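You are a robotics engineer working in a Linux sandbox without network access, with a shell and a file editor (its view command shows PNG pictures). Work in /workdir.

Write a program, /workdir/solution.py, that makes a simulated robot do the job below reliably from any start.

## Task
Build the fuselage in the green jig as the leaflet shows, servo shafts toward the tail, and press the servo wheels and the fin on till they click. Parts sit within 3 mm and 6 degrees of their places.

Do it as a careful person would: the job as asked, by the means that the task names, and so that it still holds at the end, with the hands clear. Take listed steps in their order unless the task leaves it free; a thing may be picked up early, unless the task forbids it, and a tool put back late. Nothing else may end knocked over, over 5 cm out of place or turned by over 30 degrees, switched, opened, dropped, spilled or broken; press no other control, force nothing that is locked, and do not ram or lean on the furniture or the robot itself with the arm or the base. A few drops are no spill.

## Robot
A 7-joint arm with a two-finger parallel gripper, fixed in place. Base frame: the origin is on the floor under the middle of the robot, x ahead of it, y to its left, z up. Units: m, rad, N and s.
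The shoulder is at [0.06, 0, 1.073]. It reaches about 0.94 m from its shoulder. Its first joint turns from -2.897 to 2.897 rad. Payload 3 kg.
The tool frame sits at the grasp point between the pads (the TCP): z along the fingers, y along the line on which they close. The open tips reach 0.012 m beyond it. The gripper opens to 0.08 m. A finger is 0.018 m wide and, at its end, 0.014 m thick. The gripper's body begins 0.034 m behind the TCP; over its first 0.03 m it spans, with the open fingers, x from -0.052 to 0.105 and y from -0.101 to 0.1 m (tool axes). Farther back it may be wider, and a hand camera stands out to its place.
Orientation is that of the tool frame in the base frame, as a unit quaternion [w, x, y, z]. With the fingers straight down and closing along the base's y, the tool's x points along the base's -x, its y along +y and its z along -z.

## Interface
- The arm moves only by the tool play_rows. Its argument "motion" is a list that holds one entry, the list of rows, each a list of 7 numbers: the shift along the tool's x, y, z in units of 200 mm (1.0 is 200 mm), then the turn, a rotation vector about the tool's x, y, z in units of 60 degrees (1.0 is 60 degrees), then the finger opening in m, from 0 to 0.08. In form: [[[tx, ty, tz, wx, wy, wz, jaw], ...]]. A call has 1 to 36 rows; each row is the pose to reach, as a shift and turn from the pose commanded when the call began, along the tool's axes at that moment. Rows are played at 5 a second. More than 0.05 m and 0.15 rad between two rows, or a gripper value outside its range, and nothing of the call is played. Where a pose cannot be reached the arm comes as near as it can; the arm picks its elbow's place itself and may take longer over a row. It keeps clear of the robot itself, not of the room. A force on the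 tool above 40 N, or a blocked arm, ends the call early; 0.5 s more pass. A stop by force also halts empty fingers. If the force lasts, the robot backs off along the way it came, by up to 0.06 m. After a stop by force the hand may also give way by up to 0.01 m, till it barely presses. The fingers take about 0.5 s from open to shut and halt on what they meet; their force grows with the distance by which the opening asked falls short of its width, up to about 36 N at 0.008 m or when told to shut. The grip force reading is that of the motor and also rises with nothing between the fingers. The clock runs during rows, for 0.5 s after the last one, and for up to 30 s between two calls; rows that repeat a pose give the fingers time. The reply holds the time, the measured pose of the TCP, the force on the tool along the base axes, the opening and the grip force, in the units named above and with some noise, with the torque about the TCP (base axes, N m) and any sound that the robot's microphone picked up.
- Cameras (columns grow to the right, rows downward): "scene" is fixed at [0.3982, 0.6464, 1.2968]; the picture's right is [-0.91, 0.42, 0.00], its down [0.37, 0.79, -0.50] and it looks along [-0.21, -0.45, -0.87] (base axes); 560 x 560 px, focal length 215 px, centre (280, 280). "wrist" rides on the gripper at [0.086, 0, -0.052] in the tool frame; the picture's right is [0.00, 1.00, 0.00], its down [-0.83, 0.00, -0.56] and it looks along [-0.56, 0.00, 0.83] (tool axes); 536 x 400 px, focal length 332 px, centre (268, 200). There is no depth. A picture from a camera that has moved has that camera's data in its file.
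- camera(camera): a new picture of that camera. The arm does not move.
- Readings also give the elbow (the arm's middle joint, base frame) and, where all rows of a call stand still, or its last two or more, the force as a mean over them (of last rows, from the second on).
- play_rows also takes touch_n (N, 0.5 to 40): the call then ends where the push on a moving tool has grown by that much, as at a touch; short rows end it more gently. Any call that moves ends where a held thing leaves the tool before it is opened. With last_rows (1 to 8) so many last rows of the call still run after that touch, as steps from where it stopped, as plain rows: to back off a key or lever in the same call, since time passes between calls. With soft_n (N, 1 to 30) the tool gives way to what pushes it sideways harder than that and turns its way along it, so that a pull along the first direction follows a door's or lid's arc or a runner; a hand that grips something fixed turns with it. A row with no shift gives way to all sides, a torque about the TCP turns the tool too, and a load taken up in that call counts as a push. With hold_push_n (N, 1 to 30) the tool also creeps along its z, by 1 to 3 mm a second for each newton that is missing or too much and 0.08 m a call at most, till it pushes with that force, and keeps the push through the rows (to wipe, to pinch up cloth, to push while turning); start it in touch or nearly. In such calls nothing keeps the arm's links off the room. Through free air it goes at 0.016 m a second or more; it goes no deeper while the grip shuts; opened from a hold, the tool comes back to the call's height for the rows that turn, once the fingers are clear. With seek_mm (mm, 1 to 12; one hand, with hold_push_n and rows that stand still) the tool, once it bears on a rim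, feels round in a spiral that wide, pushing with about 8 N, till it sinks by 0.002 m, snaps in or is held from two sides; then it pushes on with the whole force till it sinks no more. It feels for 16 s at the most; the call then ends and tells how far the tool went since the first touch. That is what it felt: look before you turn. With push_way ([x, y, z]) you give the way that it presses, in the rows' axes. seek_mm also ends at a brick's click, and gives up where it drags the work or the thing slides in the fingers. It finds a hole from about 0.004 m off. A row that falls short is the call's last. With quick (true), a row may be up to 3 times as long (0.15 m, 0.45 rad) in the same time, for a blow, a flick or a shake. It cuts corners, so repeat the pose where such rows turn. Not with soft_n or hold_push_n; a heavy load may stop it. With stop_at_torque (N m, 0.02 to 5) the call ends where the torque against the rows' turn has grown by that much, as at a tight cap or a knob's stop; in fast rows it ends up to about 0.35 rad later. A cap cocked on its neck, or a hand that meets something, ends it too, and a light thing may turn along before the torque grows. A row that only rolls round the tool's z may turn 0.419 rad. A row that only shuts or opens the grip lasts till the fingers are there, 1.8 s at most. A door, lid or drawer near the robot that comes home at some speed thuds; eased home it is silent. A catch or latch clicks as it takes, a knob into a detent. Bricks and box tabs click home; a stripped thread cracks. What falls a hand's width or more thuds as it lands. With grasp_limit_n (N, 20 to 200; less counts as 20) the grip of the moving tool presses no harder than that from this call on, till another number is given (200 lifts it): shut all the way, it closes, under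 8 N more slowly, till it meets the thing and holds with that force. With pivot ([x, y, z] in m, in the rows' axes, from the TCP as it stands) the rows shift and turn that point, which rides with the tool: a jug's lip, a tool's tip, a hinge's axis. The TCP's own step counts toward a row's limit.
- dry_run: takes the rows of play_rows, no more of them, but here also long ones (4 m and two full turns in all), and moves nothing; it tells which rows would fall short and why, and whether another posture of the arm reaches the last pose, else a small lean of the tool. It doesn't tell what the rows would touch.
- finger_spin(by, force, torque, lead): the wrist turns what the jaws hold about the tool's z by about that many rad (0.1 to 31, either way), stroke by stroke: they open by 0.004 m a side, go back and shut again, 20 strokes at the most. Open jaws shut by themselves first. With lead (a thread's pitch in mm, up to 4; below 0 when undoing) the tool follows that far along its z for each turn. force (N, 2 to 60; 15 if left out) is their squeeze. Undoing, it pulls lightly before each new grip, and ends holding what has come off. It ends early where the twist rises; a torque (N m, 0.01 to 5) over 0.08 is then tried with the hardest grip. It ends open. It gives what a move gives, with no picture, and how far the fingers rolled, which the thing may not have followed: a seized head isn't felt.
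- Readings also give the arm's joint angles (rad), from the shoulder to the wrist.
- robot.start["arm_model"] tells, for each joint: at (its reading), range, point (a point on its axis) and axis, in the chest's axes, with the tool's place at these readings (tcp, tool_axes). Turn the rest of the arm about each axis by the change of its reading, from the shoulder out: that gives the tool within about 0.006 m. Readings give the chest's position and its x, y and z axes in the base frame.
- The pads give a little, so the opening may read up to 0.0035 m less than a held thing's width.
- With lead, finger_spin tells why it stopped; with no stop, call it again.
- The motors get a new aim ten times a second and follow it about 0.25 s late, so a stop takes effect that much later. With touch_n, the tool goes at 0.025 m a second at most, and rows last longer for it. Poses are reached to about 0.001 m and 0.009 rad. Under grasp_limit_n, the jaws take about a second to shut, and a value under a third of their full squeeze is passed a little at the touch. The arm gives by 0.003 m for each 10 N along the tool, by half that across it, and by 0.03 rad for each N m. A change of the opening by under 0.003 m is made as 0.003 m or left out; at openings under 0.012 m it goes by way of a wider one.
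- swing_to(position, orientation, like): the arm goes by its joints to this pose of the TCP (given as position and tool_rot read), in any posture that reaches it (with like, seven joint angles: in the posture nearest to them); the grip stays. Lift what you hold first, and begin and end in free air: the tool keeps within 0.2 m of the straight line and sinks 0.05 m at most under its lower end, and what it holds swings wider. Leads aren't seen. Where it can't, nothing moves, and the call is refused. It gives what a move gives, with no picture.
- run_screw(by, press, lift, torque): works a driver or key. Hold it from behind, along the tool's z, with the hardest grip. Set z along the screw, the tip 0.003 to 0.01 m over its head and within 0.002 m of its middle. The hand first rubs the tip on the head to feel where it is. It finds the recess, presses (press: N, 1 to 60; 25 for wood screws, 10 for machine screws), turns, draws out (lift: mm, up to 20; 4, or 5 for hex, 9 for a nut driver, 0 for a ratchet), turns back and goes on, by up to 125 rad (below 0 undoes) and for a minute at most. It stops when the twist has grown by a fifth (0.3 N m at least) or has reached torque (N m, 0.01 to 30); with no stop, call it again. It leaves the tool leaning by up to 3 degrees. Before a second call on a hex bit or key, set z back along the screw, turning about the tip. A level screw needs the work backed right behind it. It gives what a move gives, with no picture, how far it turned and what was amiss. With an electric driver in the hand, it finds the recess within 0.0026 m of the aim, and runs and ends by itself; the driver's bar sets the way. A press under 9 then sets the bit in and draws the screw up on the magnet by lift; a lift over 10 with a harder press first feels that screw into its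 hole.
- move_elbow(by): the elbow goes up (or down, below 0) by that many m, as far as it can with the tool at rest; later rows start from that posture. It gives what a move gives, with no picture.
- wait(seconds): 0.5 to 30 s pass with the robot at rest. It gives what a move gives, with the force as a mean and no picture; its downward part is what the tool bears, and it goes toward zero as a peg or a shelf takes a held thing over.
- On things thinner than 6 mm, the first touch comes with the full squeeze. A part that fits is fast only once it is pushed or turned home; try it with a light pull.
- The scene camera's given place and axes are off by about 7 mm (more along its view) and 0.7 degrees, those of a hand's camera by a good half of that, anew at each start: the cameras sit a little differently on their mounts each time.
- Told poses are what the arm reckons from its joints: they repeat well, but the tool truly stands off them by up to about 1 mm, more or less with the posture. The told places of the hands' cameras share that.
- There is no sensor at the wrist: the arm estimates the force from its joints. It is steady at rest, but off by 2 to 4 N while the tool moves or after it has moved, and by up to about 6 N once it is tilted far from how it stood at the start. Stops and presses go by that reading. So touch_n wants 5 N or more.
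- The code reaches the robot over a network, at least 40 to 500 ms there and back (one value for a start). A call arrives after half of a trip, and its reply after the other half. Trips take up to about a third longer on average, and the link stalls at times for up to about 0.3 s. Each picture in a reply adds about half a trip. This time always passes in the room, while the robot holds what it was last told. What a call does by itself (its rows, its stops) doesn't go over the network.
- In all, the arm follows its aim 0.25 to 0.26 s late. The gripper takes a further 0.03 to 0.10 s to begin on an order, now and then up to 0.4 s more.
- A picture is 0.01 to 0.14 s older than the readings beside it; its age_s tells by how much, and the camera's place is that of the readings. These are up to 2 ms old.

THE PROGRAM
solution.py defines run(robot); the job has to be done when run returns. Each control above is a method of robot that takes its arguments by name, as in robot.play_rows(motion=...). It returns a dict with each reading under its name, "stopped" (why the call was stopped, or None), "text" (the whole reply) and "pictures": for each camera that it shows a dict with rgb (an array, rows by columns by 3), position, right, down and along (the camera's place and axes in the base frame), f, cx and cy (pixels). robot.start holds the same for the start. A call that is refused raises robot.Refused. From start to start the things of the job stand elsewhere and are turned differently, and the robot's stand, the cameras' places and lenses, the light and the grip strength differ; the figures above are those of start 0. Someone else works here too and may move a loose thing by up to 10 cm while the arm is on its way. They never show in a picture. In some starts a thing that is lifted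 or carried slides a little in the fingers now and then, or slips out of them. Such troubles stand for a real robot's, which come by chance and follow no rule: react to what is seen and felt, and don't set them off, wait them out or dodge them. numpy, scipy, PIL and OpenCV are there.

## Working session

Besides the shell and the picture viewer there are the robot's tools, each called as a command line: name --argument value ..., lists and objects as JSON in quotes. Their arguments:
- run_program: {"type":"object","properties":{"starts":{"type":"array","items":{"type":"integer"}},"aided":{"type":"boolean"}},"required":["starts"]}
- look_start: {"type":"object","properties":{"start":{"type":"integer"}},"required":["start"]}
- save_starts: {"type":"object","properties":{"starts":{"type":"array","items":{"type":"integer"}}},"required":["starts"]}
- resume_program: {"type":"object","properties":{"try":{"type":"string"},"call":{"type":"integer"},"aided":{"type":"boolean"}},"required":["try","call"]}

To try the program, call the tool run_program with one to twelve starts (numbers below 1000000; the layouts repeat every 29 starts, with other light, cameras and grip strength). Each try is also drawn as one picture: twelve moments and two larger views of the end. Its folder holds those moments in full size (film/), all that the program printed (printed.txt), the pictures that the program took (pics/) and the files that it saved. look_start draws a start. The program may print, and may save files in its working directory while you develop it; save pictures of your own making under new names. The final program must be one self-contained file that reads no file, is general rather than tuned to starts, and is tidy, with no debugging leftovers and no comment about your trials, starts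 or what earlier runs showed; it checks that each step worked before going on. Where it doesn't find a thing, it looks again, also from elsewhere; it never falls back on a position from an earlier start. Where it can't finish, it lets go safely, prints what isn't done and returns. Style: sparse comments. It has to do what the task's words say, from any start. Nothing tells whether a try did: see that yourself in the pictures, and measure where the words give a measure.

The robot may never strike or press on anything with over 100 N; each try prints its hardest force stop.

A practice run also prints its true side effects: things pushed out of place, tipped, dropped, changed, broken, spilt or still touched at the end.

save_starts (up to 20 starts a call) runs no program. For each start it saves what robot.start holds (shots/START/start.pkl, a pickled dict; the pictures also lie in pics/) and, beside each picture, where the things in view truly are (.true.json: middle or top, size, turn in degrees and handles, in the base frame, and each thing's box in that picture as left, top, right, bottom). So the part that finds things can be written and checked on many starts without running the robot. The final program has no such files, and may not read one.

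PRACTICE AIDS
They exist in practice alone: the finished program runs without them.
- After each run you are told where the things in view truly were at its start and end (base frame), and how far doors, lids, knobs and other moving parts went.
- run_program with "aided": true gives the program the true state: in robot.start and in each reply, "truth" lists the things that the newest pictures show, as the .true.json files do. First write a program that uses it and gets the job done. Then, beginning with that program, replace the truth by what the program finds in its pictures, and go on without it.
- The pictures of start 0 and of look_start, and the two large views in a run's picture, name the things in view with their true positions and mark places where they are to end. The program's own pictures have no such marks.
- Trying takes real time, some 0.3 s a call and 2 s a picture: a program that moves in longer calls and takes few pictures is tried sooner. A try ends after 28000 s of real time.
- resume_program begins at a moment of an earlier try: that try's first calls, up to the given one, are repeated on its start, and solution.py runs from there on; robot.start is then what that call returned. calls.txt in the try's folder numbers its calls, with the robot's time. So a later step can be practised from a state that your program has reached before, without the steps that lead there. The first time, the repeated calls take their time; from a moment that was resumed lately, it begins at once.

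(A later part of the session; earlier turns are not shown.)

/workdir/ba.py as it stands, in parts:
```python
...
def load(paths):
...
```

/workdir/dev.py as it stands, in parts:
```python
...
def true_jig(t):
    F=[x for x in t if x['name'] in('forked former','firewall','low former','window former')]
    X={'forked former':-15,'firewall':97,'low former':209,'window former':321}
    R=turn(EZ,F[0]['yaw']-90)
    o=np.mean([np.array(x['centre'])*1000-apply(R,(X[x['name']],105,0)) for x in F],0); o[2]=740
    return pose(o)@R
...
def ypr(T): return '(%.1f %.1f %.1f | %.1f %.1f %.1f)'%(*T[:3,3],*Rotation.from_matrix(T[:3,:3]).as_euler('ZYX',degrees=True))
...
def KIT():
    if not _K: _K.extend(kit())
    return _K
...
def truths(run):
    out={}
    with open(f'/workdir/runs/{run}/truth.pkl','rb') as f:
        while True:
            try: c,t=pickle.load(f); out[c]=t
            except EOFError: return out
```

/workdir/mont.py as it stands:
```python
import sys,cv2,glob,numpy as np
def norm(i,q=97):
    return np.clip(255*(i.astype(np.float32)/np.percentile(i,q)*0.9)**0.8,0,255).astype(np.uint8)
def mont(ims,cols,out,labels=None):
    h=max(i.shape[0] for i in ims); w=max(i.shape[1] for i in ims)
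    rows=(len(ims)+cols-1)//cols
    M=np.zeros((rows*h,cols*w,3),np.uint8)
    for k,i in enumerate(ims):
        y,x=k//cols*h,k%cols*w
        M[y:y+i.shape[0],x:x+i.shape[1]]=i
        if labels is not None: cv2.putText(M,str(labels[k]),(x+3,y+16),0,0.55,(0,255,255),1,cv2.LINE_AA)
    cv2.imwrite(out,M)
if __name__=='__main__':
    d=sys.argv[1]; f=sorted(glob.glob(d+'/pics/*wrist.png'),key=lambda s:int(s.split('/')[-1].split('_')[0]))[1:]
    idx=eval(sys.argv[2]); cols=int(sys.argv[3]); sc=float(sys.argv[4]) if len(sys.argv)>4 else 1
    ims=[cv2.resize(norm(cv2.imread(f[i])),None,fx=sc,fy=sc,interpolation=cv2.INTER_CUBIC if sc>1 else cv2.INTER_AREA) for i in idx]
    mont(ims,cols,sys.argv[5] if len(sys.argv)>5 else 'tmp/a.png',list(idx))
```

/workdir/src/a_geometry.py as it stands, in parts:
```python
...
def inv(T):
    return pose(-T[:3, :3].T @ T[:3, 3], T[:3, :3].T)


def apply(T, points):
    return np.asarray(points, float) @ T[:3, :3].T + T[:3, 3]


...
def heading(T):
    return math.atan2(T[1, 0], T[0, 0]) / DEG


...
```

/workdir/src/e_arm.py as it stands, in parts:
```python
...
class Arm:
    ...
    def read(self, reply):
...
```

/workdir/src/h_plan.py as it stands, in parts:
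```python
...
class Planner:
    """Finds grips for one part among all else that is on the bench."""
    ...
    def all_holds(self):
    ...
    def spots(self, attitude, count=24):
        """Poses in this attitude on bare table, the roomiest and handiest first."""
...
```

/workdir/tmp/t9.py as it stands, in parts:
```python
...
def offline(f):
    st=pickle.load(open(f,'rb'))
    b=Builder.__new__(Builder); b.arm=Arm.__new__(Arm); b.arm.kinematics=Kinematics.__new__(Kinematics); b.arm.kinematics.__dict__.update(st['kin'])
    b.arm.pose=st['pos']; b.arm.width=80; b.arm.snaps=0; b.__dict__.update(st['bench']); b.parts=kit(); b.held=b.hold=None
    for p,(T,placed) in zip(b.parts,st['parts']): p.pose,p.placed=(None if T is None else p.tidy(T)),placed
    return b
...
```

```bash
cd /workdir && cat src/d_jig.py; cat dev.py tmp/t9.py tmp/t11.py show.py lg.sh build.py ed.py
```

```text
# ---------------------------------------------------------------- finding the jig

TABLE_HEIGHT = 740.0


def spot_jig(views):
    """The jig's rough pose in the base frame and how well its colours match, from 0 to 1."""
    cell, half = 6, 170
    axis = np.arange(-half, half + 1) * cell
    ground = np.dstack([*np.meshgrid(axis, axis), np.full((len(axis),) * 2, TABLE_HEIGHT + 14)])
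    tones, seen = np.zeros(ground.shape[:2] + (2,), np.float32), np.zeros(ground.shape[:2], np.float32)
    for view in views:
        pixels = view.project(ground)
        r, g, b = sample(view.smooth, pixels).transpose(2, 0, 1)
        tone = np.dstack([(g - r) / (g + r + 25) / 0.13, (r - b) / (r + b + 25) / 0.18])
        tones += np.clip(tone, 0, 1) * view.inside(pixels)[..., None]
        seen += view.inside(pixels)
    tones /= np.maximum(seen, 1)[..., None]
    x, y = np.meshgrid(axis[half - 80:half + 81] + 235, axis[half - 80:half + 81])

    def within(x0, x1, y0, y1):
        return ((x > x0) & (x < x1) & (y > y0) & (y < y1)).astype(np.float32)

    plate, floor, board = within(-30, 500, -52, 52), within(4, 266, -28, 28), within(535, 665, -185, 150)
    green = plate - floor - 0.6 * (within(-60, 530, -80, 80) - plate + floor)
    warm = 0.6 * floor - 0.3 * (plate - floor) + 0.2 * (board - within(400, 530, 55, 200))
    best = (-1, None)
    for yaw in np.arange(0, 360, 2.5):
        spin = cv2.getRotationMatrix2D((80, 80), -yaw, 1)
        match = sum(cv2.filter2D(np.ascontiguousarray(tones[..., k]), -1, cv2.warpAffine(mask, spin, mask.shape))
                    for k, mask in enumerate((green, warm)))
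        if match.max() > best[0]:
            best = match.max(), pose(ground.reshape(-1, 3)[match.argmax()]) @ turn(EZ, yaw) @ shift(-235, 0, -14)
    return best[1], best[0] / (green.clip(0).sum() + warm.clip(0).sum())


def calibrate(shots, jig_pose, mount, hand):
    """Solves for the jig's pose and the camera's seat on the hand from (tool pose, picture) shots."""
    def views_with(step):
        back, seat = inv(nudged(jig_pose, step[:6])), nudged(mount, step[6:])
        return [back @ tool @ seat for tool, _ in shots]

    def misfits(step):
        parts = [root @ difference(seen, inv(camera)) for (seen, root), camera in zip(found, views_with(step))]
        damped = [part / (1 + part @ part / 12) ** 0.25 for part in parts]
        return np.concatenate([*damped, step * np.sqrt(np.diag(stiffness(20, 3)))[[*range(6)] * 2]])

    step = np.zeros(12)
    for reaches in ((22, 12, 6), (10, 5, 3), (4, 2.5)):
        found, scores = [], []
        for (_, picture), camera in zip(shots, views_with(step)):
            view = View(picture, camera, hand)
            fit = Fit(FIXTURES, np.eye(4), [view], prior=camera_prior(camera, reaches[0] / 2, reaches[0] / 15),
                      reaches=reaches)
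            spread = np.linalg.inv(fit.information + 1e-6 * np.eye(6)) + np.linalg.inv(camera_prior(camera, 0.5, 0.08))
            found.append((inv(camera) @ fit.pose, np.linalg.cholesky(np.linalg.inv(spread)).T))
            scores.append(fit.score)
        step = least_squares(misfits, step, x_scale=[1, 1, 1, 0.003, 0.003, 0.003] * 2).x
    return nudged(jig_pose, step[:6]), nudged(mount, step[6:]), np.median(scores)


def spot_leaflet(views):
    """The leaflet's pose, from the print in its lower cells and from the cells' frames."""
    def in_cells(spots, columns=range(5), rows=(0, 1)):
        return [(80.5 * i - 201.3 + u, 0, 88.2 * j + 11.2 + v) for i in columns for j in rows for u, v in spots]

    frame = [(u, v) for u in range(5, 80, 10) for v in (0, 88.2)] + [(u, v) for u in (0, 80.5) for v in range(5, 88, 10)]
    beside = np.clip(frame, 3, (77.5, 85.2))
    ink = (in_cells([(5, 78), (70, 80), (40, 40)], rows=[1]) + in_cells([(5, 78), (70, 80), (40, 42)], range(3), [0])
           + in_cells([(18, 50), (40, 43), (65, 33)], [3], [0]) + in_cells([(12, 38), (40, 38), (72, 38)], [4], [0]))
    blank = (in_cells([(30, 79), (10, 60), (70, 60)], rows=[1]) + in_cells([(35, 75), (10, 52), (68, 46)], range(3), [0])
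             + in_cells([(8, 74), (70, 72), (25, 15)], [3], [0]) + in_cells([(20, 58), (60, 60), (35, 15)], [4], [0]))

    def matcher(dark, light, size, most, blur):
        points, signs = np.array(dark + light), np.repeat([1, -1], len(dark))
        spots = [cv2.morphologyEx(np.log(view.smooth.min(2) + 10), cv2.MORPH_BLACKHAT, np.ones((size, size))) for view in views]
        spots = [cv2.GaussianBlur(np.minimum(spot, most), (0, 0), blur) for spot in spots]

        def match(trials):
            placed = place_all(leaning(trials), points)
            pixels = (view.project(placed) for view in views)
            return sum(sample(spot, at) * view.inside(at) for view, spot, at in zip(views, spots, pixels)) @ signs
        return match

    def leaning(trials):
        return np.array([shift(x, y) @ turn(EZ, yaw) for x, y, yaw in trials]) @ LEAFLET_LEAN

    drawings, frames = matcher(ink, blank, 31, 0.4, 4), matcher(in_cells(frame), in_cells(beside), 5, 0.12, 1)
    trials = np.array(list(itertools.product(range(40, 380, 8), range(120, 330, 6), range(-18, 19, 3))), float)
    steps = np.array(list(itertools.product(range(-4, 5), repeat=3)))
    trials = trials[drawings(trials).argmax()] + steps * (2, 2, 0.7)
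    trials = trials[frames(trials).argmax()] + steps * (0.5, 0.5, 0.15)
    return leaning(trials)[frames(trials).argmax()]


def camera_prior(camera, mm, degrees):
    """How well the fixtures' pose is known when the camera's is known this well."""
    return tool_prior(inv(camera), mm, degrees)
import sys,os,glob,pickle,json,time
sys.path.insert(0,'/workdir')
for f in sorted(glob.glob('/workdir/src/*.py')): exec(compile(open(f).read(),f,'exec'))
from mont import mont,norm
def things(i):
    t=json.load(open(f'/workdir/shots/{i}/pics/000_scene.true.json'))['things']
    tw=json.load(open(f'/workdir/shots/{i}/pics/000_wrist.true.json'))['things']
    for x in tw:
        if not any(y['name']==x['name'] and y['centre']==x['centre'] for y in t): t.append(x)
    return t
def true_jig(t):
    F=[x for x in t if x['name'] in('forked former','firewall','low former','window former')]
    X={'forked former':-15,'firewall':97,'low former':209,'window former':321}
    R=turn(EZ,F[0]['yaw']-90)
    o=np.mean([np.array(x['centre'])*1000-apply(R,(X[x['name']],105,0)) for x in F],0); o[2]=740
    return pose(o)@R
def draw(view,bodies,s=3,crop=None,others=(),col=(0,255,0)):
    im=cv2.resize(norm(view.rgb[...,::-1]),None,fx=s,fy=s,interpolation=cv2.INTER_CUBIC); allp=[]
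    for k,(sh,T) in enumerate(bodies):
        t=Trace(view,sh,T,[b for j,b in enumerate(bodies) if j!=k]+list(others),most=5000)
        for p,a,r in zip(t.pixels,t.along,t.rim):
            q=(p+.5)*s-.5; allp.append(q)
            if col is None: continue
            cv2.line(im,tuple(((q-a*1.2)*16).astype(int)),tuple(((q+a*1.2)*16).astype(int)),col if r else (0,255,255),1,cv2.LINE_AA,4)
    if crop:
        c=(np.min(allp,0)+np.max(allp,0))/2 if allp else np.zeros(2); w,h=(crop,crop) if np.isscalar(crop) else crop
        x=int(np.clip(c[0]-w/2,0,max(im.shape[1]-w,0))); y=int(np.clip(c[1]-h/2,0,max(im.shape[0]-h,0))); im=im[y:y+h,x:x+w]
    return im
def ypr(T): return '(%.1f %.1f %.1f | %.1f %.1f %.1f)'%(*T[:3,3],*Rotation.from_matrix(T[:3,:3]).as_euler('ZYX',degrees=True))
def hand_at(mount,jaw): return [(FINGERS[s],inv(mount)@shift(y=s*jaw/2)) for s in (-1,1)]
class Data:
    def __init__(s,n):
        d=sorted(glob.glob(f'/workdir/runs/01[0-9]_start{n}/log.pkl'))[0]
        L=s.L=pickle.load(open(d,'rb')); s.J,s.M,cams=pickle.load(open(d.replace('log','cal'),'rb')); s.n=n
        allv=L['views']+[v for t,c in L['close'] for v in c]
        V=[None if v is None else View(v[1],c,hand_at(s.M,80)) for v,c in zip(allv,cams)]
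        k=len(L['views']); s.survey=V[:k]; s.things=[t for t in L['things'] if 'yaw' in t]
        for t in s.things: t['at']=apply(inv(s.J),np.array(t['centre'])*1000); t['hd']=(t['yaw']-heading(s.J)+180)%360-180
        s.close=[(t,[v for v in V[k+2*i:k+2*i+2] if v is not None]) for i,(t,c) in enumerate(L['close'])]
        for t,_ in s.close: t['at']=apply(inv(s.J),np.array(t['centre'])*1000); t['hd']=(t['yaw']-heading(s.J)+180)%360-180
def crop(view,p,mm=40,out=160):
    c=view.project(np.array(p,float)); r=mm*view.f/np.linalg.norm(view.camera[:3,3]-p); s=out/(2*r)
    return cv2.warpAffine(norm(view.rgb[...,::-1]),np.array([[-s,0,out/2+s*c[0]],[0,-s,out/2+s*c[1]]]),(out,out),flags=cv2.INTER_CUBIC)
def notes(run):
    out=[]
    with open(f'/workdir/runs/{run}/notes.pkl','rb') as f:
        while True:
            try: out.append(pickle.load(f))
            except EOFError: return out
def note_views(n):
    return [View(dict(rgb=cv2.imdecode(b,1),f=f,cx=c[0]+.5,cy=c[1]+.5),cam,list(zip((FINGERS[-1],FINGERS[1]),H))) for b,f,c,cam,H in n['views']]
_K=[]
def KIT():
    if not _K: _K.extend(kit())
    return _K
def note_bodies(n,*without): return [(FIXTURES,np.eye(4))]+[(LEAFLET,n['leaflet'])]+[(p.shape,T) for i,(p,T) in enumerate(zip(KIT(),n['poses'])) if T is not None and i not in without]
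def truths(run):
    out={}
    with open(f'/workdir/runs/{run}/truth.pkl','rb') as f:
        while True:
            try: c,t=pickle.load(f); out[c]=t
            except EOFError: return out
exec(open('/workdir/dev.py').read())
def offline(f):
    st=pickle.load(open(f,'rb'))
    b=Builder.__new__(Builder); b.arm=Arm.__new__(Arm); b.arm.kinematics=Kinematics.__new__(Kinematics); b.arm.kinematics.__dict__.update(st['kin'])
    b.arm.pose=st['pos']; b.arm.width=80; b.arm.snaps=0; b.__dict__.update(st['bench']); b.parts=kit(); b.held=b.hold=None
    for p,(T,placed) in zip(b.parts,st['parts']): p.pose,p.placed=(None if T is None else p.tidy(T)),placed
    return b
if __name__=='__main__':
  for f in sys.argv[1:]:
    b=offline(f)
    for p in b.parts:
        if p.placed: continue
        t=time.time(); bl=b.in_the_way(p); pl=Planner(b,p).direct()
        msg='%s %s'%(p.name,[x.name for x in bl])
        if pl: msg+=' %s w%.0f %s %.2f'%(ypr(pl.grip.tool),pl.grip.width,np.round(pl.openings),pl.cost)
        else:
            pl=Planner(b,p).staging(); msg+=' final %d holds %d STAGE %s'%(len(Planner(b,p).final_grips()),len(Planner(b,p).holds(p.grips)),pl and (ypr(pl.target),ypr(pl.grip.tool),round(pl.cost,2)))
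        print(msg,'%.1fs'%(time.time()-t)); p.pose=p.goal; p.placed=True
__name__='x'
exec(open('/workdir/tmp/t9.py').read())
for f in sys.argv[1:]:
    b=offline(f)
    print(f,'robot at',apply(inv(b.jig),[0,0,0]).round())
    for p in b.parts[:14]: p.pose=p.goal; p.placed=True
    for p in b.parts[14:16]:
        pl=Planner(b,p)
        for g in p.grips:
            if p.way(g) is None: continue
            T=p.goal@g.tool
            q,s=b.arm.kinematics.solve(b.told(np.array([T]+[p.pose@t@g.tool for t in p.twins])))
            print(ypr(g.tool),'gc %.2f'%g.cost,'goal %.2f'%pl.rate(p.goal,[g])[0][0],'pick',[round(pl.rate(p.pose,[g],t)[0][0],2) for t in p.twins],'strain',s.round(2),q[0].round(1))
        p.pose=p.goal; p.placed=True
        break
"""show.py run 'python filter on n (c=call, l=label, p=part index)' [cols] [scale] [crop] [all]"""
exec(open('/workdir/dev.py').read())
a=sys.argv; ims=[];lab=[]
cols=int(a[3]) if len(a)>3 else 4; s=float(a[4]) if len(a)>4 else 1.5; cr=int(a[5]) if len(a)>5 else 400; mode=a[6] if len(a)>6 else ''
for run in a[1].split(','):
  for n in notes(run):
    if not eval(a[2],dict(c=n['call'],l=n['label'],p=n['part'])): continue
    i=n['part']; b=[(KIT()[i].shape,n['poses'][i])] if n['poses'][i] is not None else []
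    for v in note_views(n):
        if mode=='all': im=draw(v,note_bodies(n),s,None)
        elif mode=='raw': im=draw(v,b,s,cr or None,note_bodies(n,i),None)
        else: im=draw(v,b,s,cr or None,note_bodies(n,i))
        ims.append(im); lab.append('%s %d %s'%(run.split('start')[-1],n['call'],n['label']))
mont(ims,cols,'/workdir/tmp/a.png',lab); print(len(ims))
#!/bin/bash
# lg.sh run [from] [to]
awk -v a=${2:-38} -v b=${3:-99999} '$1>=a && $1<=b' /workdir/runs/$1/log.txt | grep -v drift | sed -e 's/play_rows stopped in row [0-9]*: the force on the tool changed by as much as was asked.*got/TOUCH/' -e 's/ \[\]$//' -e 's/-0\.0\b/0/g; s/\b0\.0\b/0/g; s/\b0\./\./g' | cut -c1-${W:-170}
import glob,sys
final=len(sys.argv)>1 and sys.argv[1]=='final'
out=''
for f in sorted(glob.glob('/workdir/src/*.py')):
    s=open(f).read()
    if final:
        if 'z_dev' in f: continue
        s=s.replace('builder = restore(robot) or Builder(robot)  # dev','builder = Builder(robot)')
        s=''.join(l for l in s.splitlines(True) if not l.rstrip().endswith('# dev'))
    out+=s
compile(out,'solution.py','exec')
open('/workdir/solution.py','w').write(out); print(len(out.splitlines()),'lines')
def edit(p,*pairs):
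    p='/workdir/src/'+p; s=open(p).read()
    for a,b in pairs:
        assert a in s,(p,a)
        s=s.replace(a,b)
    open(p,'w').write(s)
def between(p,a,b,new):
    p='/workdir/src/'+p; s=open(p).read(); i=s.index(a); j=s.index(b,i) if b else len(s)
    open(p,'w').write(s[:i]+new+s[j:])
```

```bash
cd /workdir && for s in 0 1 3 8 16 20 22 15 6 9 10; do echo "#### $s"; ./lg.sh 015_start$s | grep -E "TROUBLE" | awk '{$1="";print}' | sort | uniq -c; ./lg.sh 015_start$s 30 45 | grep -E "find (boom|battery)" | head -3; done; ls runs/015_start0
```

```text
#### 0
      7  TROUBLE the boom cannot be gripped
36 find battery (544.7 -211.7 10.9|178.1 -.1 90.2) .54 .16
36 find boom (32.7 -43.7 22.8|-6.6 .9 -.6) .64 .79
43 find boom (32.7 -43.5 22.7|-6.6 .9 1.6) .63 .86
#### 1
      6  TROUBLE the boom cannot be gripped
36 find battery (547.8 -20.5 19.7|72.3 -.2 0) .53 .58
36 find boom (38.0 -37.2 23.5|156.9 0 -.1) .54 .64
43 find boom (38.1 -37.4 23.6|156.9 0 .2) .50 .65
#### 3
      7  TROUBLE the boom cannot be gripped
36 find battery (627.5 -224.5 16.0|-4.6 -.1 179.9) .58 .69
36 find boom (172.1 -36.2 23.9|9.4 0 .6) .71 .81
43 find boom (172.1 -36.3 23.9|9.4 0 .1) .64 .86
#### 8
      7  TROUBLE the battery cannot be gripped
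36 find battery (526.0 253.0 16.0|75.9 0 -.1) .53 .44
36 find boom (114.9 -98.1 24.5|0 -.1 .3) .54 .68
43 find battery (525.5 253.8 14.7|76.8 .4 2.7) .53 .51
#### 16
      7  TROUBLE the boom cannot be gripped
35 find battery (296.1 -132.7 15.9|-90.5 -.1 .1) .45 .32
35 find boom (-.5 -30.8 21.7|145.2 .1 -21.6) .53 .70
42 find boom (-.4 -31.0 21.7|145.2 .1 -19.8) .55 .65
#### 20
      6  TROUBLE the boom cannot be gripped
36 find battery (572.5 -35.0 19.9|5.6 -.1 .3) .53 .76
36 find boom (165.3 24.5 25.4|-7.0 1.0 3.8) .62 .60
43 find boom (165.2 24.8 25.1|-7.1 .8 3.5) .56 .69
#### 22
      1  TROUBLE the battery slipped out of the fingers
      5  TROUBLE the boom cannot be gripped
36 find battery (638.4 -215.7 16.0|12.3 -.1 -.1) .54 .37
36 find boom (215.2 6.2 25.2|-17.7 1.5 1.7) .67 .65
43 find boom (215.2 6.1 25.3|-17.7 1.6 1.7) .63 .75
#### 15
      4  TROUBLE no free way for the arm
      1  TROUBLE the battery slipped out of the fingers
36 find battery (639.0 37.8 20.0|-102.5 .1 .3) .65 .60
36 find boom (-51.5 -67.5 6.5|-178.6 .8 -2.3) .49 .28
43 find battery (639.1 37.9 20.0|-102.5 .1 .2) .66 .61
#### 6
      7  TROUBLE the grip on the hatch failed
      3  TROUBLE the servo plate cannot be gripped
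36 find battery (562.0 -227.0 16.0|-16.8 0 .2) .57 .48
36 find boom (115.0 -98.0 24.8|0 0 .6) .63 .73
43 find battery (562.2 -227.4 15.9|-16.9 -.1 .3) .42 .59
#### 9
      7  TROUBLE the arm cannot get there
36 find battery (524.6 -64.9 18.7|19.6 -5.3 -1.9) .64 .64
36 find boom (39.8 158.1 6.8|-8.8 .8 -.3) .71 .76
43 find battery (524.7 -65.0 19.3|20.6 -4.3 -1.8) .61 .64
#### 10
      1  TROUBLE no free way for the arm
      1  TROUBLE the window former slipped out of the fingers
36 find battery (610.2 -39.5 19.9|-.7 -.1 .2) .65 .69
36 find boom (19.5 -30.2 23.8|-24.3 2.9 6.5) .71 .75
43 find boom (19.5 -30.4 24.0|-24.3 2.9 5.4) .68 .71
calls.txt
film
film.png
log.txt
notes.pkl
pics
printed.txt
solution.py
state0037.pkl
state0045.pkl
state0053.pkl
state0061.pkl
state0069.pkl
state0077.pkl
state0085.pkl
state0093.pkl
truth.pkl
```

```bash
cd /workdir && cat > tmp/t12.py <<'EOF'
__name__='x'
exec(open('/workdir/tmp/t9.py').read())
for s in sys.argv[1:]:
    f=sorted(glob.glob(f'runs/015_start{s}/state*.pkl'))[1]
    b=offline(f); p=b.parts[8]; pl=Planner(b,p); t=time.time()
    H=pl.all_holds(); sp=pl.spots(np.eye(4))
    print(s,'robot',apply(inv(b.jig),[0,0,0]).round(),'holds',len(H),'spots',len(sp),[ypr(x) for x in sp[:3]],'leaflet',ypr(b.leaflet),time.time()-t)
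EOF
python3 tmp/t12.py 0 1 3 16 20 22
```

```text
0 robot [ 382. -605. -740.] holds 95 spots 24 ['(-130.0 -50.0 8.0 | 90.0 0.0 0.0)', '(-150.0 -30.0 8.0 | -90.0 0.0 0.0)', '(-110.0 -50.0 8.0 | 90.0 0.0 0.0)'] leaflet (206.5 207.0 0.0 | -8.7 0.0 -29.0) 0.35450291633605957
1 robot [ 232. -555. -740.] holds 45 spots 24 ['(-130.0 -50.0 8.0 | -90.0 0.0 0.0)', '(-110.0 -50.0 8.0 | -90.0 0.0 0.0)', '(-150.0 -50.0 8.0 | 90.0 0.0 0.0)'] leaflet (154.5 169.0 0.0 | 7.6 0.0 -29.0) 0.29651689529418945
3 robot [ 332. -554. -740.] holds 52 spots 24 ['(-150.0 -30.0 8.0 | 90.0 0.0 0.0)', '(-110.0 10.0 8.0 | -90.0 0.0 0.0)', '(-150.0 -30.0 8.0 | -90.0 0.0 0.0)'] leaflet (302.0 235.0 0.0 | 3.7 0.0 -29.0) 0.22588539123535156
16 robot [ 333. -655. -741.] holds 232 spots 24 ['(-130.0 -50.0 8.0 | -90.0 0.0 0.0)', '(-130.0 -30.0 8.0 | 90.0 0.0 0.0)', '(-110.0 -10.0 8.0 | 90.0 0.0 0.0)'] leaflet (149.0 206.5 0.0 | -5.6 0.0 -29.0) 0.4285764694213867
20 robot [ 383. -554. -740.] holds 58 spots 24 ['(-130.0 -50.0 8.0 | -90.0 0.0 0.0)', '(-110.0 -30.0 8.0 | -90.0 0.0 0.0)', '(-150.0 -50.0 8.0 | 90.0 0.0 0.0)'] leaflet (187.5 213.0 0.0 | -7.5 0.0 -29.0) 0.5336174964904785
22 robot [ 233. -555. -740.] holds 139 spots 24 ['(-110.0 -30.0 8.0 | -90.0 0.0 0.0)', '(-130.0 -50.0 8.0 | 90.0 0.0 0.0)', '(-130.0 -30.0 8.0 | 90.0 0.0 0.0)'] leaflet (266.5 172.5 0.0 | -2.3 0.0 -29.0) 0.34375572204589844
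```

View /workdir/start0/pics/000_scene.png

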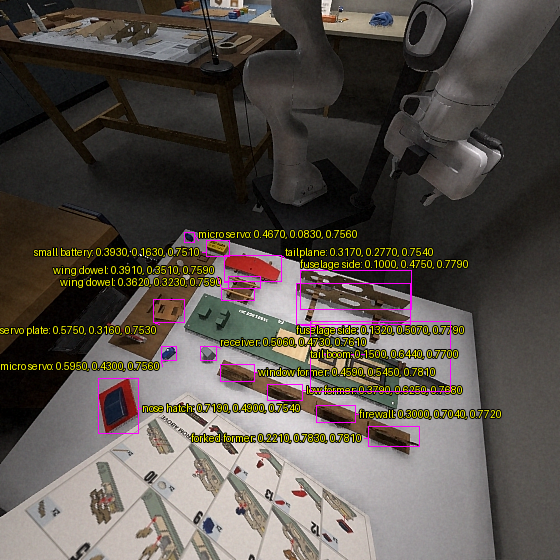

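```bash
cd /workdir && for s in 22 15 10; do echo "#### $s"; n=$(grep -n "slipped" runs/015_start$s/log.txt | head -1 | cut -d: -f2 | cut -d' ' -f1); ./lg.sh 015_start$s $((n-16)) $((n+30)); done
```

```text
#### 22
110 find battery (638.3 -216.1 15.9|11.8 -.1 0) .56 .56
110 plan (0 0 9.0|0 0 180.0) 22.00 (36.00 36.00) .80
115 pre-grasp .60 .66 [-.8 .1 .4|-.1 -1.2 .2]
117 down False 25.06 [-.3, .3, 4.1] [-.3 -.1 .1|.1 .2 .2]
119 gripped 21.80 22.00 [-.3, .5, 4.0] [-.4 0 .2|.1 .2 .2]
121 !! play_rows the held thing left the tool 
121 TROUBLE the battery slipped out of the fingers
123 ===== 0 battery clock 226.60 cpu 33.02 real 238.00
138 review battery .00 .00 (631.42 12.10)
138 review receiver .42 .81 (385.84 60.75)
138 review firewall .60 .55 (142.74 89.80)
138 review window former .65 .64 (253.74 89.78)
138 review forked former .68 .75 (221.56 89.90)
138 review low former .61 .68 (121.39 89.95)
138 review side .63 .66 (184.94 .15)
138 review side .58 .64 (168.15 .44)
138 review boom .73 .76 (424.77 90.16)
138 review servo plate .58 .37 (427.46 74.90)
138 review servo .56 .60 (312.28 60.96)
138 review servo .00 .00 (409.91 99.32)
138 review servo wheel .87 .87 (384.82 .36)
138 review servo wheel .86 .90 (365.08 .41)
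138 review dowel .68 .73 (317.77 89.88)
138 review dowel .71 .61 (280.39 89.81)
138 review hatch .68 .34 (601.35 121.84)
138 review tailplane .81 .58 (198.01 92.23)
138 review fin .42 .08 (184.65 .13)
#### 15
43 find battery (639.1 37.9 20.0|-102.5 .1 .2) .66 .61
43 plan (0 0 12.0|0 0 180.0) 22.00 (36.00 36.00) .76
48 pre-grasp .65 .71 [.2 0 0|.1 .2 .1]
50 down False 31.35 [.1, -.6, 1.1] [.6 -.6 -.6|0 -.1 .1]
52 gripped 21.50 22.00 [-.1, -.6, 1.0] [.6 -.6 -.6|0 -.1 .1]
54 !! play_rows the held thing left the tool 
54 TROUBLE the battery slipped out of the fingers
56 ===== 0 battery clock 92.40 cpu 25.66 real 154.51
62 find battery (659.0 43.1 14.9|-14.4 .1 -90.0) .61 .45
68 find battery (659.0 43.1 14.9|165.7 0 89.9) .66 .51
74 find battery (659.0 43.2 14.3|-14.6 .2 93.4) .65 .41
74 aside battery (-110.0 10.0 11.0|-90.0 0 90.0) (0 15.0 0|-90.0 90.0 0) 62.00 (76.00 76.00) .86
79 pre-grasp .58 .63 [.1 .1 .2|1.3 -.5 .2]
81 down False 28.99 [-1.0, -.4, .6] [.2 -.1 -.4|.2 .1 .3]
83 gripped 61.20 62.00 [-1.1, -.4, .8] [.2 .1 -.4|.1 .1 .3]
84 TROUBLE no free way for the arm
#### 10
176 find window former (321.2 105.0 3.8|-90.0 -.1 .1) .68 .70
176 plan (0 -22.0 61.0|90.0 0 180.0) 3 (17.00 17.00) .71
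181 pre-grasp .68 .32 [0 .2 .5|-.1 -.2 -.1]
183 down False 65.59 [1.1, 1.2, -.3] [.9 0 .5|0 -.2 0]
185 gripped 2.70 3 [.3, 1.0, -.7] [.9 -.1 .2|0 -.2 0]
187 !! play_rows the held thing left the tool 
187 TROUBLE the window former slipped out of the fingers
189 ===== 3 window former clock 312.00 cpu 31.50 real 307.42
195 find window former (354.4 105.3 3.5|-89.4 -.2 -.1) .66 .71
201 find window former (354.0 105.2 4.0|-89.4 -.1 -.1) .69 .70
201 plan (0 -22.0 61.0|90.0 0 180.0) 3 (17.00 17.00) .65
206 pre-grasp .74 .40 [-.1 .5 .4|0 .1 0]
208 down False 64.04 [-2.2, -.1, -.8] [-.4 0 -1.0|.1 .1 -.1]
210 gripped 2.70 3 [-2.1, -.2, -.6] [-.4 0 -.8|-.1 .1 -.1]
216   firm .65 .43 slid .62 .41 1.28
216 in hand False [.3 .1 0|.1 .2 0]
```

```bash
cd /workdir && grep -h "=====" runs/015_start5/log.txt | tail -3; for s in 5 6 9 10 1 20 22 15; do echo "$s grips $(grep -c gripped runs/015_start$s/log.txt) slid $(grep -c 'in hand True' runs/015_start$s/log.txt) left $(grep -c 'left the tool' runs/015_start$s/log.txt)"; done; grep -h "in hand True" runs/015_start*/log.txt; grep -h "has moved" runs/015_start*/log.txt; ./lg.sh 015_start5 | grep -E "!!|TROUBLE|aside" | grep -v TOUCH;  ./lg.sh 015_start5 | grep review
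```

```text
763 ===== 17 tailplane clock 1187.20 cpu 71.19 real 1051.77
798 ===== 18 fin clock 1235.20 cpu 73.01 real 1136.21
837 ===== 18 fin clock 1291.70 cpu 74.94 real 1252.61
5 grips 21 slid 0 left 0
6 grips 27 slid 0 left 0
9 grips 9 slid 1 left 0
10 grips 22 slid 1 left 1
1 grips 7 slid 0 left 0
20 grips 7 slid 0 left 0
22 grips 7 slid 0 left 1
15 grips 4 slid 0 left 1
398 in hand True [0.0 0.1 5.6|0.0 0.5 -0.1]
237 in hand True [0.3 -0.1 -2.5|-0.6 -0.2 0.1]
124 !! play_rows the force on the tool passed its limit at 40 N (the readings are from  
333 aside boom (-90.0 -70.0 8.0|120.0 0 0) (-100.0 0 6.0|0 0 180.0) 10 (32.00 24.00) 1.78
474 aside servo (-50.0 -170.0 16.0|120.0 0 0) (5.0 0 3.7|180.0 -30.0 180.0) 11.80 (25.80 25.80) 2.56
484 TROUBLE no free way for the arm
557 !! play_rows  snap
594 !! play_rows  snap
705 TROUBLE no free way for the arm
721 TROUBLE no free way for the arm
826 !! play_rows  snap
852 review battery .36 -.53 (.80 1.85)
852 review receiver .54 .61 (.97 .82)
852 review firewall .55 .19 (.54 1.02)
852 review window former .53 .09 (1.15 .19)
852 review forked former .47 .03 (1.03 .35)
852 review low former .45 .43 (.71 .80)
852 review side .61 .34 (1.25 1.41)
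852 review side .35 .16 (.75 1.78)
852 review boom .62 .61 (1.00 1.87)
852 review servo plate .63 .61 (2.43 .34)
852 review servo .44 .29 (2.50 .76)
852 review servo .46 .29 (2.88 .87)
852 review servo wheel .79 .77 (2.37 .15)
852 review servo wheel .84 .74 (2.85 .40)
852 review dowel .48 .63 (2.64 .69)
852 review dowel .52 .55 (1.10 .28)
852 review hatch .56 .57 (1.47 6.71)
852 review tailplane .77 .69 (.59 .47)
852 review fin .70 .19 (1.35 .72)
```

```bash
cd /workdir && sed -n 117,124p runs/015_start22/calls.txt | cut -c1-400; cat runs/015_start22/printed.txt; cat tr.py; python3 - <<'EOF'
import pickle,numpy as np,glob
for s,a,b in ((22,110,123),(15,45,56),(10,176,189)):
    fs=sorted(glob.glob(f'runs/015_start{s}/state*.pkl'))
    for f in fs:
        st=pickle.load(open(f,'rb'))
        if st['calls']==b: print(s,(st['bench']['drift']@np.linalg.inv(st['bench']['jig'])@st['pos'])[:3,3].round(1), st['clock'])
EOF
sed -n 50,57p runs/015_start15/calls.txt | cut -c1-300;  sed -n 183,190p runs/015_start10/calls.txt | cut -c1-300
```

```text
117 216.7 s play_rows
118 218.3 s play_rows
119 219.6 s wait
120 221.4 s play_rows
121 223.4 s play_rows
122 225.3 s play_rows
123 226.6 s wait
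124 232.3 s swing_to
Not done: battery
"""tr.py run filter : compares notes with aided truth"""
exec(open('/workdir/dev.py').read())
for run in sys.argv[1].split(','):
  T=truths(run); N=notes(run)
  t0=[t for c in sorted(T)[:36] for t in T[c]]
  Jt=true_jig([t for t in t0 if 'yaw' in t])
  for n in N:
    if not eval(sys.argv[2],dict(c=n['call'],l=n['label'],p=n['part'])): continue
    P=KIT()[n['part']]; E=n['poses'][n['part']]; m=apply(E,P.shape.middle)
    c=max(k for k in T if k<=n['call']); key=P.name.split()[-1] if 'former' not in P.name else P.name
    ts=[t for t in T[c] if t['name'].endswith(key) and 'yaw' in t]
    if not ts: print(n['call'],n['label'],P.name,'no truth'); continue
    t=min(ts,key=lambda t:np.linalg.norm(apply(inv(Jt),np.array(t['centre'])*1000)-m))
    print(run[-2:],n['call'],n['label'],P.name,'true-est',(apply(inv(Jt),np.array(t['centre'])*1000)-m).round(1),'tilt',t['tilt'],'est %.0f'%np.degrees(np.arccos(np.clip(E[2,2],-1,1))),'yaw %.0f est %.0f'%((t['yaw']-heading(Jt)+180)%360-180,heading(E)))
22 [ 637.8 -216.5  111.1] 226.6
15 [638.1  37.7 129. ] 92.4
10 [343.4 104.3 140.2] 312.0
50 83.4 s play_rows
51 84.8 s play_rows
52 85.8 s wait
53 87.4 s play_rows
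54 89.5 s play_rows
55 91.3 s play_rows
56 92.4 s wait
57 94.7 s swing_to
183 303.4 s play_rows
184 304.9 s play_rows
185 306.0 s wait
186 307.7 s play_rows
187 309.0 s play_rows
188 310.8 s play_rows
189 312.0 s wait
190 314.1 s swing_to
```

```bash
cd /workdir && python3 - <<'EOF'
exec(open('/workdir/dev.py').read())
run='015_start5'
T=truths(run)
t0=[t for c in sorted(T)[:36] for t in T[c]]
Jt=true_jig([t for t in t0 if 'yaw' in t])
seen={}
for c in sorted(T)[-12:]:
    for t in T[c]:
        if 'yaw' in t:
            p=apply(inv(Jt),np.array(t['centre'])*1000); seen[(t['name'],round(p[0]/20),round(p[1]/20))]=(p.round(1),t['tilt'],round((t['yaw']-heading(Jt)+180)%360-180,1),t['size'])
for k,v in sorted(seen.items()): print(k[0],*v)
print()
for p in KIT(): print(p.name,apply(p.goal,p.shape.middle).round(1),(p.shape.high-p.shape.low).round(1))
EOF
./lg.sh 015_start5 690 770
```

```text
firewall [ 0.3 -0.4 33. ] 0 0.0 [0.003, 0.078, 0.055]
forked former [179.9  -0.4  42. ] 0 -180.0 [0.003, 0.078, 0.075]
fuselage side [135.3 -32.2  49. ] 4 0.0 [0.292, 0.003, 0.066]
fuselage side [135.3  31.5  49. ] 1 0.0 [0.292, 0.003, 0.066]
low former [270.4  -0.4  29. ] 0 -180.0 [0.003, 0.078, 0.049]
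micro servo [225.1 -20.2  62. ] 0 0.0 [0.032, 0.012, 0.032]
micro servo [224.4  14.5  62. ] 0 1.0 [0.032, 0.012, 0.032]
nose hatch [40.6  0.3 69. ] 8 0.0 [0.085, 0.065, 0.028]
receiver [135.3  -1.1  40. ] 0 -180.0 [0.026, 0.016, 0.042]
servo plate [224.4  -2.5  61. ] 0 0.0 [0.052, 0.073, 0.003]
small battery [44.8  0.3 35. ] 0 0.0 [0.062, 0.022, 0.032]
tail boom [329.8  -0.4  50. ] 0 0.0 [0.326, 0.024, 0.03]
tailplane [ 4.641e+02 -4.000e-01  5.300e+01] 0 1.0 [0.058, 0.172, 0.004]
window former [89.4 -0.4 42. ] 0 -180.0 [0.003, 0.078, 0.075]
wing dowel [107.   -6.7  72. ] 9 -180.0 [0.006, 0.1, 0.006]
wing dowel [162.9  -0.4  72. ] 9 -180.0 [0.006, 0.1, 0.006]

battery [45.  0. 35.] [62. 22. 32.]
receiver [135.   0.  40.] [26. 16. 42.]
firewall [ 0.   0.  32.5] [ 3. 78. 55.]
window former [90.   0.  42.5] [ 3. 78. 75.]
forked former [180.    0.   42.5] [ 3. 78. 75.]
low former [270.    0.   29.5] [ 3. 78. 49.]
side [135.  31.  49.] [292.   3.  66.]
side [135. -31.  49.] [292.   3.  66.]
boom [330.    0.   49.2] [326.   24.   28.5]
servo plate [225.    0.   60.5] [52. 73.  3.]
servo [225.   17.   61.7] [32.  11.8 31.4]
servo [225.  -17.   61.7] [32.  11.8 31.4]
servo wheel [230.5  17.   78.5] [21.1 21.1  9. ]
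servo wheel [230.5 -17.   78.5] [21.1 21.1  9. ]
dowel [107.   0.  72.] [  6.  100.    5.8]
dowel [163.   0.  72.] [  6.  100.    5.8]
hatch [39.3  0.  70. ] [85. 65. 28.]
tailplane [465.   0.  53.] [ 58. 172.   4.]
fin [468.8   0.   96. ] [55.5 14.  82. ]
690 check dowel .46 .67 [-.3 -.2 -.4|.2 0 0]
691 ===== 16 hatch clock 1072.60 cpu 65.98 real 927.53
700 find hatch (434.9 178.2 5.1|105.7 .1 0) .53 .57
700 plan (0 0 10.5|0 0 180.0) 65 (79.00 79.00) 2.78
705 TROUBLE no free way for the arm
707 ===== 16 hatch clock 1094.20 cpu 67.27 real 942.68
716 find hatch (435.0 178.2 5.1|105.7 .1 0) .52 .59
716 plan (0 0 10.5|0 0 180.0) 65 (79.00 79.00) 2.77
721 TROUBLE no free way for the arm
723 ===== 16 hatch clock 1116.00 cpu 68.57 real 958.84
732 find hatch (435.0 178.3 5.1|105.6 0 .1) .50 .59
732 plan (0 0 10.5|0 0 180.0) 65 (79.00 79.00) 2.77
739 pre-grasp .64 .51 [-.5 .3 .4|-.1 0 -.1]
741 down False 15.68 [.3, -.4, 1.1] [-.4 .5 -.3|-.2 .1 0]
743 gripped 63.90 65 [0, -.2, .5] [-.3 .3 .6|-.2 0 0]
749   firm .67 .26 slid .67 .26 .06
749 in hand False [-.2 .1 .8|.1 0 0]
752   firm .68 .36 slid .69 .36 .05
752 in hand False [-.2 .1 .8|0 0 .1]
753 lined up [-.5 .4 -.4|.2 -.1 0]
754 pushed .88 [0, -.6, 8.3] [.1 -.8 -.9|0 -.1 0]
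754 centre [-.1, -.8, 0]
762 check hatch .51 .50 [.4 2.4 -.6|3.1 1.9 0]
763 ===== 17 tailplane clock 1187.20 cpu 71.19 real 1051.77
769 find tailplane (427.7 -190.6 13.8|90.4 .4 0) .72 .75
769 plan (0 -1.6 9.4|-90.0 10.0 180.0) 58 (72.00 72.00) 1.37
```

```bash
cd /workdir && ./lg.sh 015_start5 115 135; echo; ./lg.sh 015_start5 470 490; echo; ./lg.sh 015_start9 | grep -B12 -A3 -m1 "cannot get there"; echo;  ./lg.sh 015_start6 | grep -B8 -A3 -m1 "grip on the hatch"; echo; ./lg.sh 015_start10 | tail -75 | grep -v review
```

```text
116 find firewall (97.1 104.1 3.4|90.0 1.8 0) .54 .46
116 plan (0 22.0 41.0|-90.0 0 180.0) 3 (17.00 17.00) 1.38
121 pre-grasp .62 .10 [.5 0 .2|.2 -1.5 .3]
123 down False 45.55 [.1, -.2, 1.3] [-.1 -.1 0|-.1 0 -.1]
124 !! play_rows the force on the tool passed its limit at 40 N (the readings are from  
125 gripped 2.70 3 [-.2, 0, .5] [.3 .4 .7|-.1 0 .4]
131   firm .60 .48 slid .62 .48 .06
131 in hand False [.2 -.1 -.1|-.3 .3 .1]
134   firm .67 .58 slid .36 .69 26.31
134 in hand False [.2 -.1 -.1|-.3 .2 .1]
135 lined up [-.1 .2 -.5|0 -.5 -.2]

474 find servo (560.2 265.0 16.0|-99.3 0 -.1) .45 .73
474 aside servo (-50.0 -170.0 16.0|120.0 0 0) (5.0 0 3.7|180.0 -30.0 180.0) 11.80 (25.80 25.80) 2.56
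479 pre-grasp .61 .64 [.3 -.5 .2|.1 -.3 0]
481 down False 19.53 [-.8, 2.4, .9] [.2 -.1 -.1|.1 -.2 -.2]
483 gripped 11.60 11.80 [-.8, 2.5, .9] [.1 -.1 0|.1 -.2 -.2]
484 TROUBLE no free way for the arm
489   firm .46 .55 slid .45 .54 .11
489 in hand False [-.2 0 -.2|.1 -.3 -.1]

348 in hand False [0 -.1 0|0 .1 .3]
348 base low former .59 [.8 .3 -.1|.1 .1 0]
349 lined up [0 -.3 -.3|.5 0 -.3]
350 pushed -.15 [.2, -.8, 4.8] [-.5 -.2 .1|-.2 -.1 -.1]
350 centre [-.3, -.5, 0]
358 check boom .61 .68 [.9 .3 -.1|.1 0 0]
359 ===== 9 servo plate clock 509.80 cpu 39.59 real 491.81
365 find servo plate (477.2 -201.5 17.3|53.7 -8.9 11.9) .78 .89
365 plan (0 .9 10.0|90.0 5.0 180.0) 52 (74.00 66.00) 2.68
367 refused it found no way there; nothing moved
369 refused it found no way there; nothing moved
370 refused it found no way there; nothing moved
370 TROUBLE the arm cannot get there
372 ===== 9 servo plate clock 522.50 cpu 40.46 real 499.52
378 find servo plate (477.2 -201.5 17.3|53.7 -8.8 11.9) .77 .88
378 plan (0 .9 10.0|90.0 5.0 180.0) 52 (74.00 66.00) 2.68

699 find dowel (162.7 .5 71.8|-.1 9.6 -.3) .57 .69
700 ===== 16 hatch clock 1042.80 cpu 65.77 real 888.48
710 find hatch (606.3 239.0 5.2|-135.6 .1 .1) .57 .51
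721 find hatch (606.3 239.0 5.2|-135.6 .1 0) .56 .50
721 aside hatch (-90.0 -170.0 5.0|0 0 0) (8.0 0 16.0|0 0 180.0) 34 (56.00 48.00) 1.66
727 pre-grasp .56 .51 [-.4 0 .3|.4 -.2 0]
729 down False 21.87 [-.6, .3, 2.4] [-.4 0 .4|.4 -.1 0]
731 gripped 37.20 34 [-1.5, -.6, 4.0] [-.4 -.1 .6|.3 -.2 0]
732 TROUBLE the grip on the hatch failed
734 ===== 16 hatch clock 1122.90 cpu 68.43 real 933.59
744 find hatch (607.4 237.3 5.2|-143.8 0 .1) .59 .51
754 find hatch (607.4 237.3 5.2|-143.9 0 .1) .59 .51

611 pre-grasp .52 .81 [.3 -.6 .6|.8 0 .1]
613 !! play_rows TOUCH 
613 down True 12.80 [1.3, -.9, 2.1] [-.1 .4 -1.9|-.2 0 0]
615 gripped 31.10 32 [1.5, -.6, 1.2] [-.1 .2 -1.9|-.1 0 -.2]
621   firm .64 .21 slid .65 .21 .18
621 in hand False [-.3 .1 .2|-.1 .5 .1]
623 !! play_rows TOUCH 
623 set down [.2 .2 -.2|0 -.3 .3]
626 ===== 11 servo clock 1015.70 cpu 62.53 real 827.00
633 find servo (-70.3 -189.7 5.9|-.7 0 90.1) .55 .77
639 find servo (-70.2 -189.8 5.9|-.7 0 90.0) .57 .76
639 aside servo (-49.9 -170.3 5.9|30.0 0 90.0) (0 8.9 -.6|-90.0 80.0 0) 32 (46.00 46.00) 2.14
644 pre-grasp .60 .79 [.1 .1 .2|1.2 .2 -.1]
646 !! play_rows TOUCH 
646 down True 13.21 [-.1, -.6, -1.6] [-.1 .2 -1.6|-.1 0 0]
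648 gripped 31.10 32 [0, -.5, -1.7] [-.3 0 -1.6|-.1 0 0]
654   firm .69 .30 slid .69 .30 .05
654 in hand False [-.3 .1 -.2|-.2 .2 0]
656 !! play_rows TOUCH 
656 set down [-.1 .6 .1|-.2 .2 -.2]
659 ===== 11 servo clock 1077.10 cpu 66.80 real 863.40
666 find servo (-49.8 -170.5 5.8|30.3 -.1 89.9) .51 .70
672 find servo (-49.7 -170.5 5.9|30.4 0 90.0) .50 .70
672 aside servo (-49.9 -170.3 5.9|30.0 0 90.0) (0 8.9 -.6|-90.0 80.0 0) 32 (46.00 46.00) 2.14
677 pre-grasp .60 .66 [-.1 0 .1|.7 -.1 .2]
679 !! play_rows TOUCH 
679 down True 13.12 [.9, .8, 1.2] [-.6 .8 -1.5|0 .1 -.1]
681 gripped 31.10 32 [1.1, 1.1, .3] [-.6 .7 -1.5|-.1 0 -.1]
687   firm .71 .30 slid .72 .30 .14
687 in hand False [-.1 .1 -.1|-.2 .2 .1]
689 !! play_rows TOUCH 
689 set down [.5 0 -.4|-.1 -.1 0]
692 ===== 11 servo clock 1139.50 cpu 71.93 real 901.33
699 find servo (-49.6 -169.6 5.8|29.9 0 90.0) .50 .69
705 find servo (-49.6 -169.6 5.8|29.9 0 90.0) .51 .69
705 aside servo (-29.7 -129.8 5.9|120.0 0 90.0) (0 8.9 -.6|90.0 -80.0 0) 32 (46.00 46.00) 2.14
710 pre-grasp .56 .60 [0 -.4 -.4|-1.2 -.1 .2]
712 !! play_rows TOUCH 
712 down True 13.44 [-.6, .4, -.5] [.1 0 -1.2|0 .1 .3]
714 gripped 31.10 32 [-.5, .9, -.8] [0 -.1 -1.1|0 .1 .5]
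720   firm .57 .56 slid .57 .56 .06
720 in hand False [-.2 .1 -.2|-.1 .3 .3]
722 !! play_rows TOUCH 
722 set down [.8 -.1 -.2|.1 .2 -.1]
725 ===== 11 servo clock 1201.40 cpu 77.08 real 948.72
732 find servo (-30.0 -129.3 5.8|120.4 0 90.0) .50 .73
738 find servo (-30.0 -129.3 5.8|120.3 0 90.0) .49 .73
738 aside servo (-30.1 -130.3 5.9|-30.0 0 90.0) (0 8.9 -.6|90.0 -80.0 0) 32 (46.00 46.00) 2.14
743 pre-grasp .58 .70 [0 -.6 -.5|-1.0 -.1 -.3]
745 down True 13.30 [.6, -.6, 4.3] [.1 1.3 -1.4|.1 .2 -.3]
747 gripped 31.10 32 [-1.3, -.6, 5.5] [.9 1.1 -1.3|0 .2 -.3]
753   firm .54 .61 slid .54 .62 .39
753 in hand False [.1 .1 .2|.1 .2 -.2]
755 !! play_rows TOUCH 
755 set down [.2 -.1 -.1|.1 -.2 -.2]
758 ===== 11 servo clock 1261.30 cpu 81.88 real 1024.34
```

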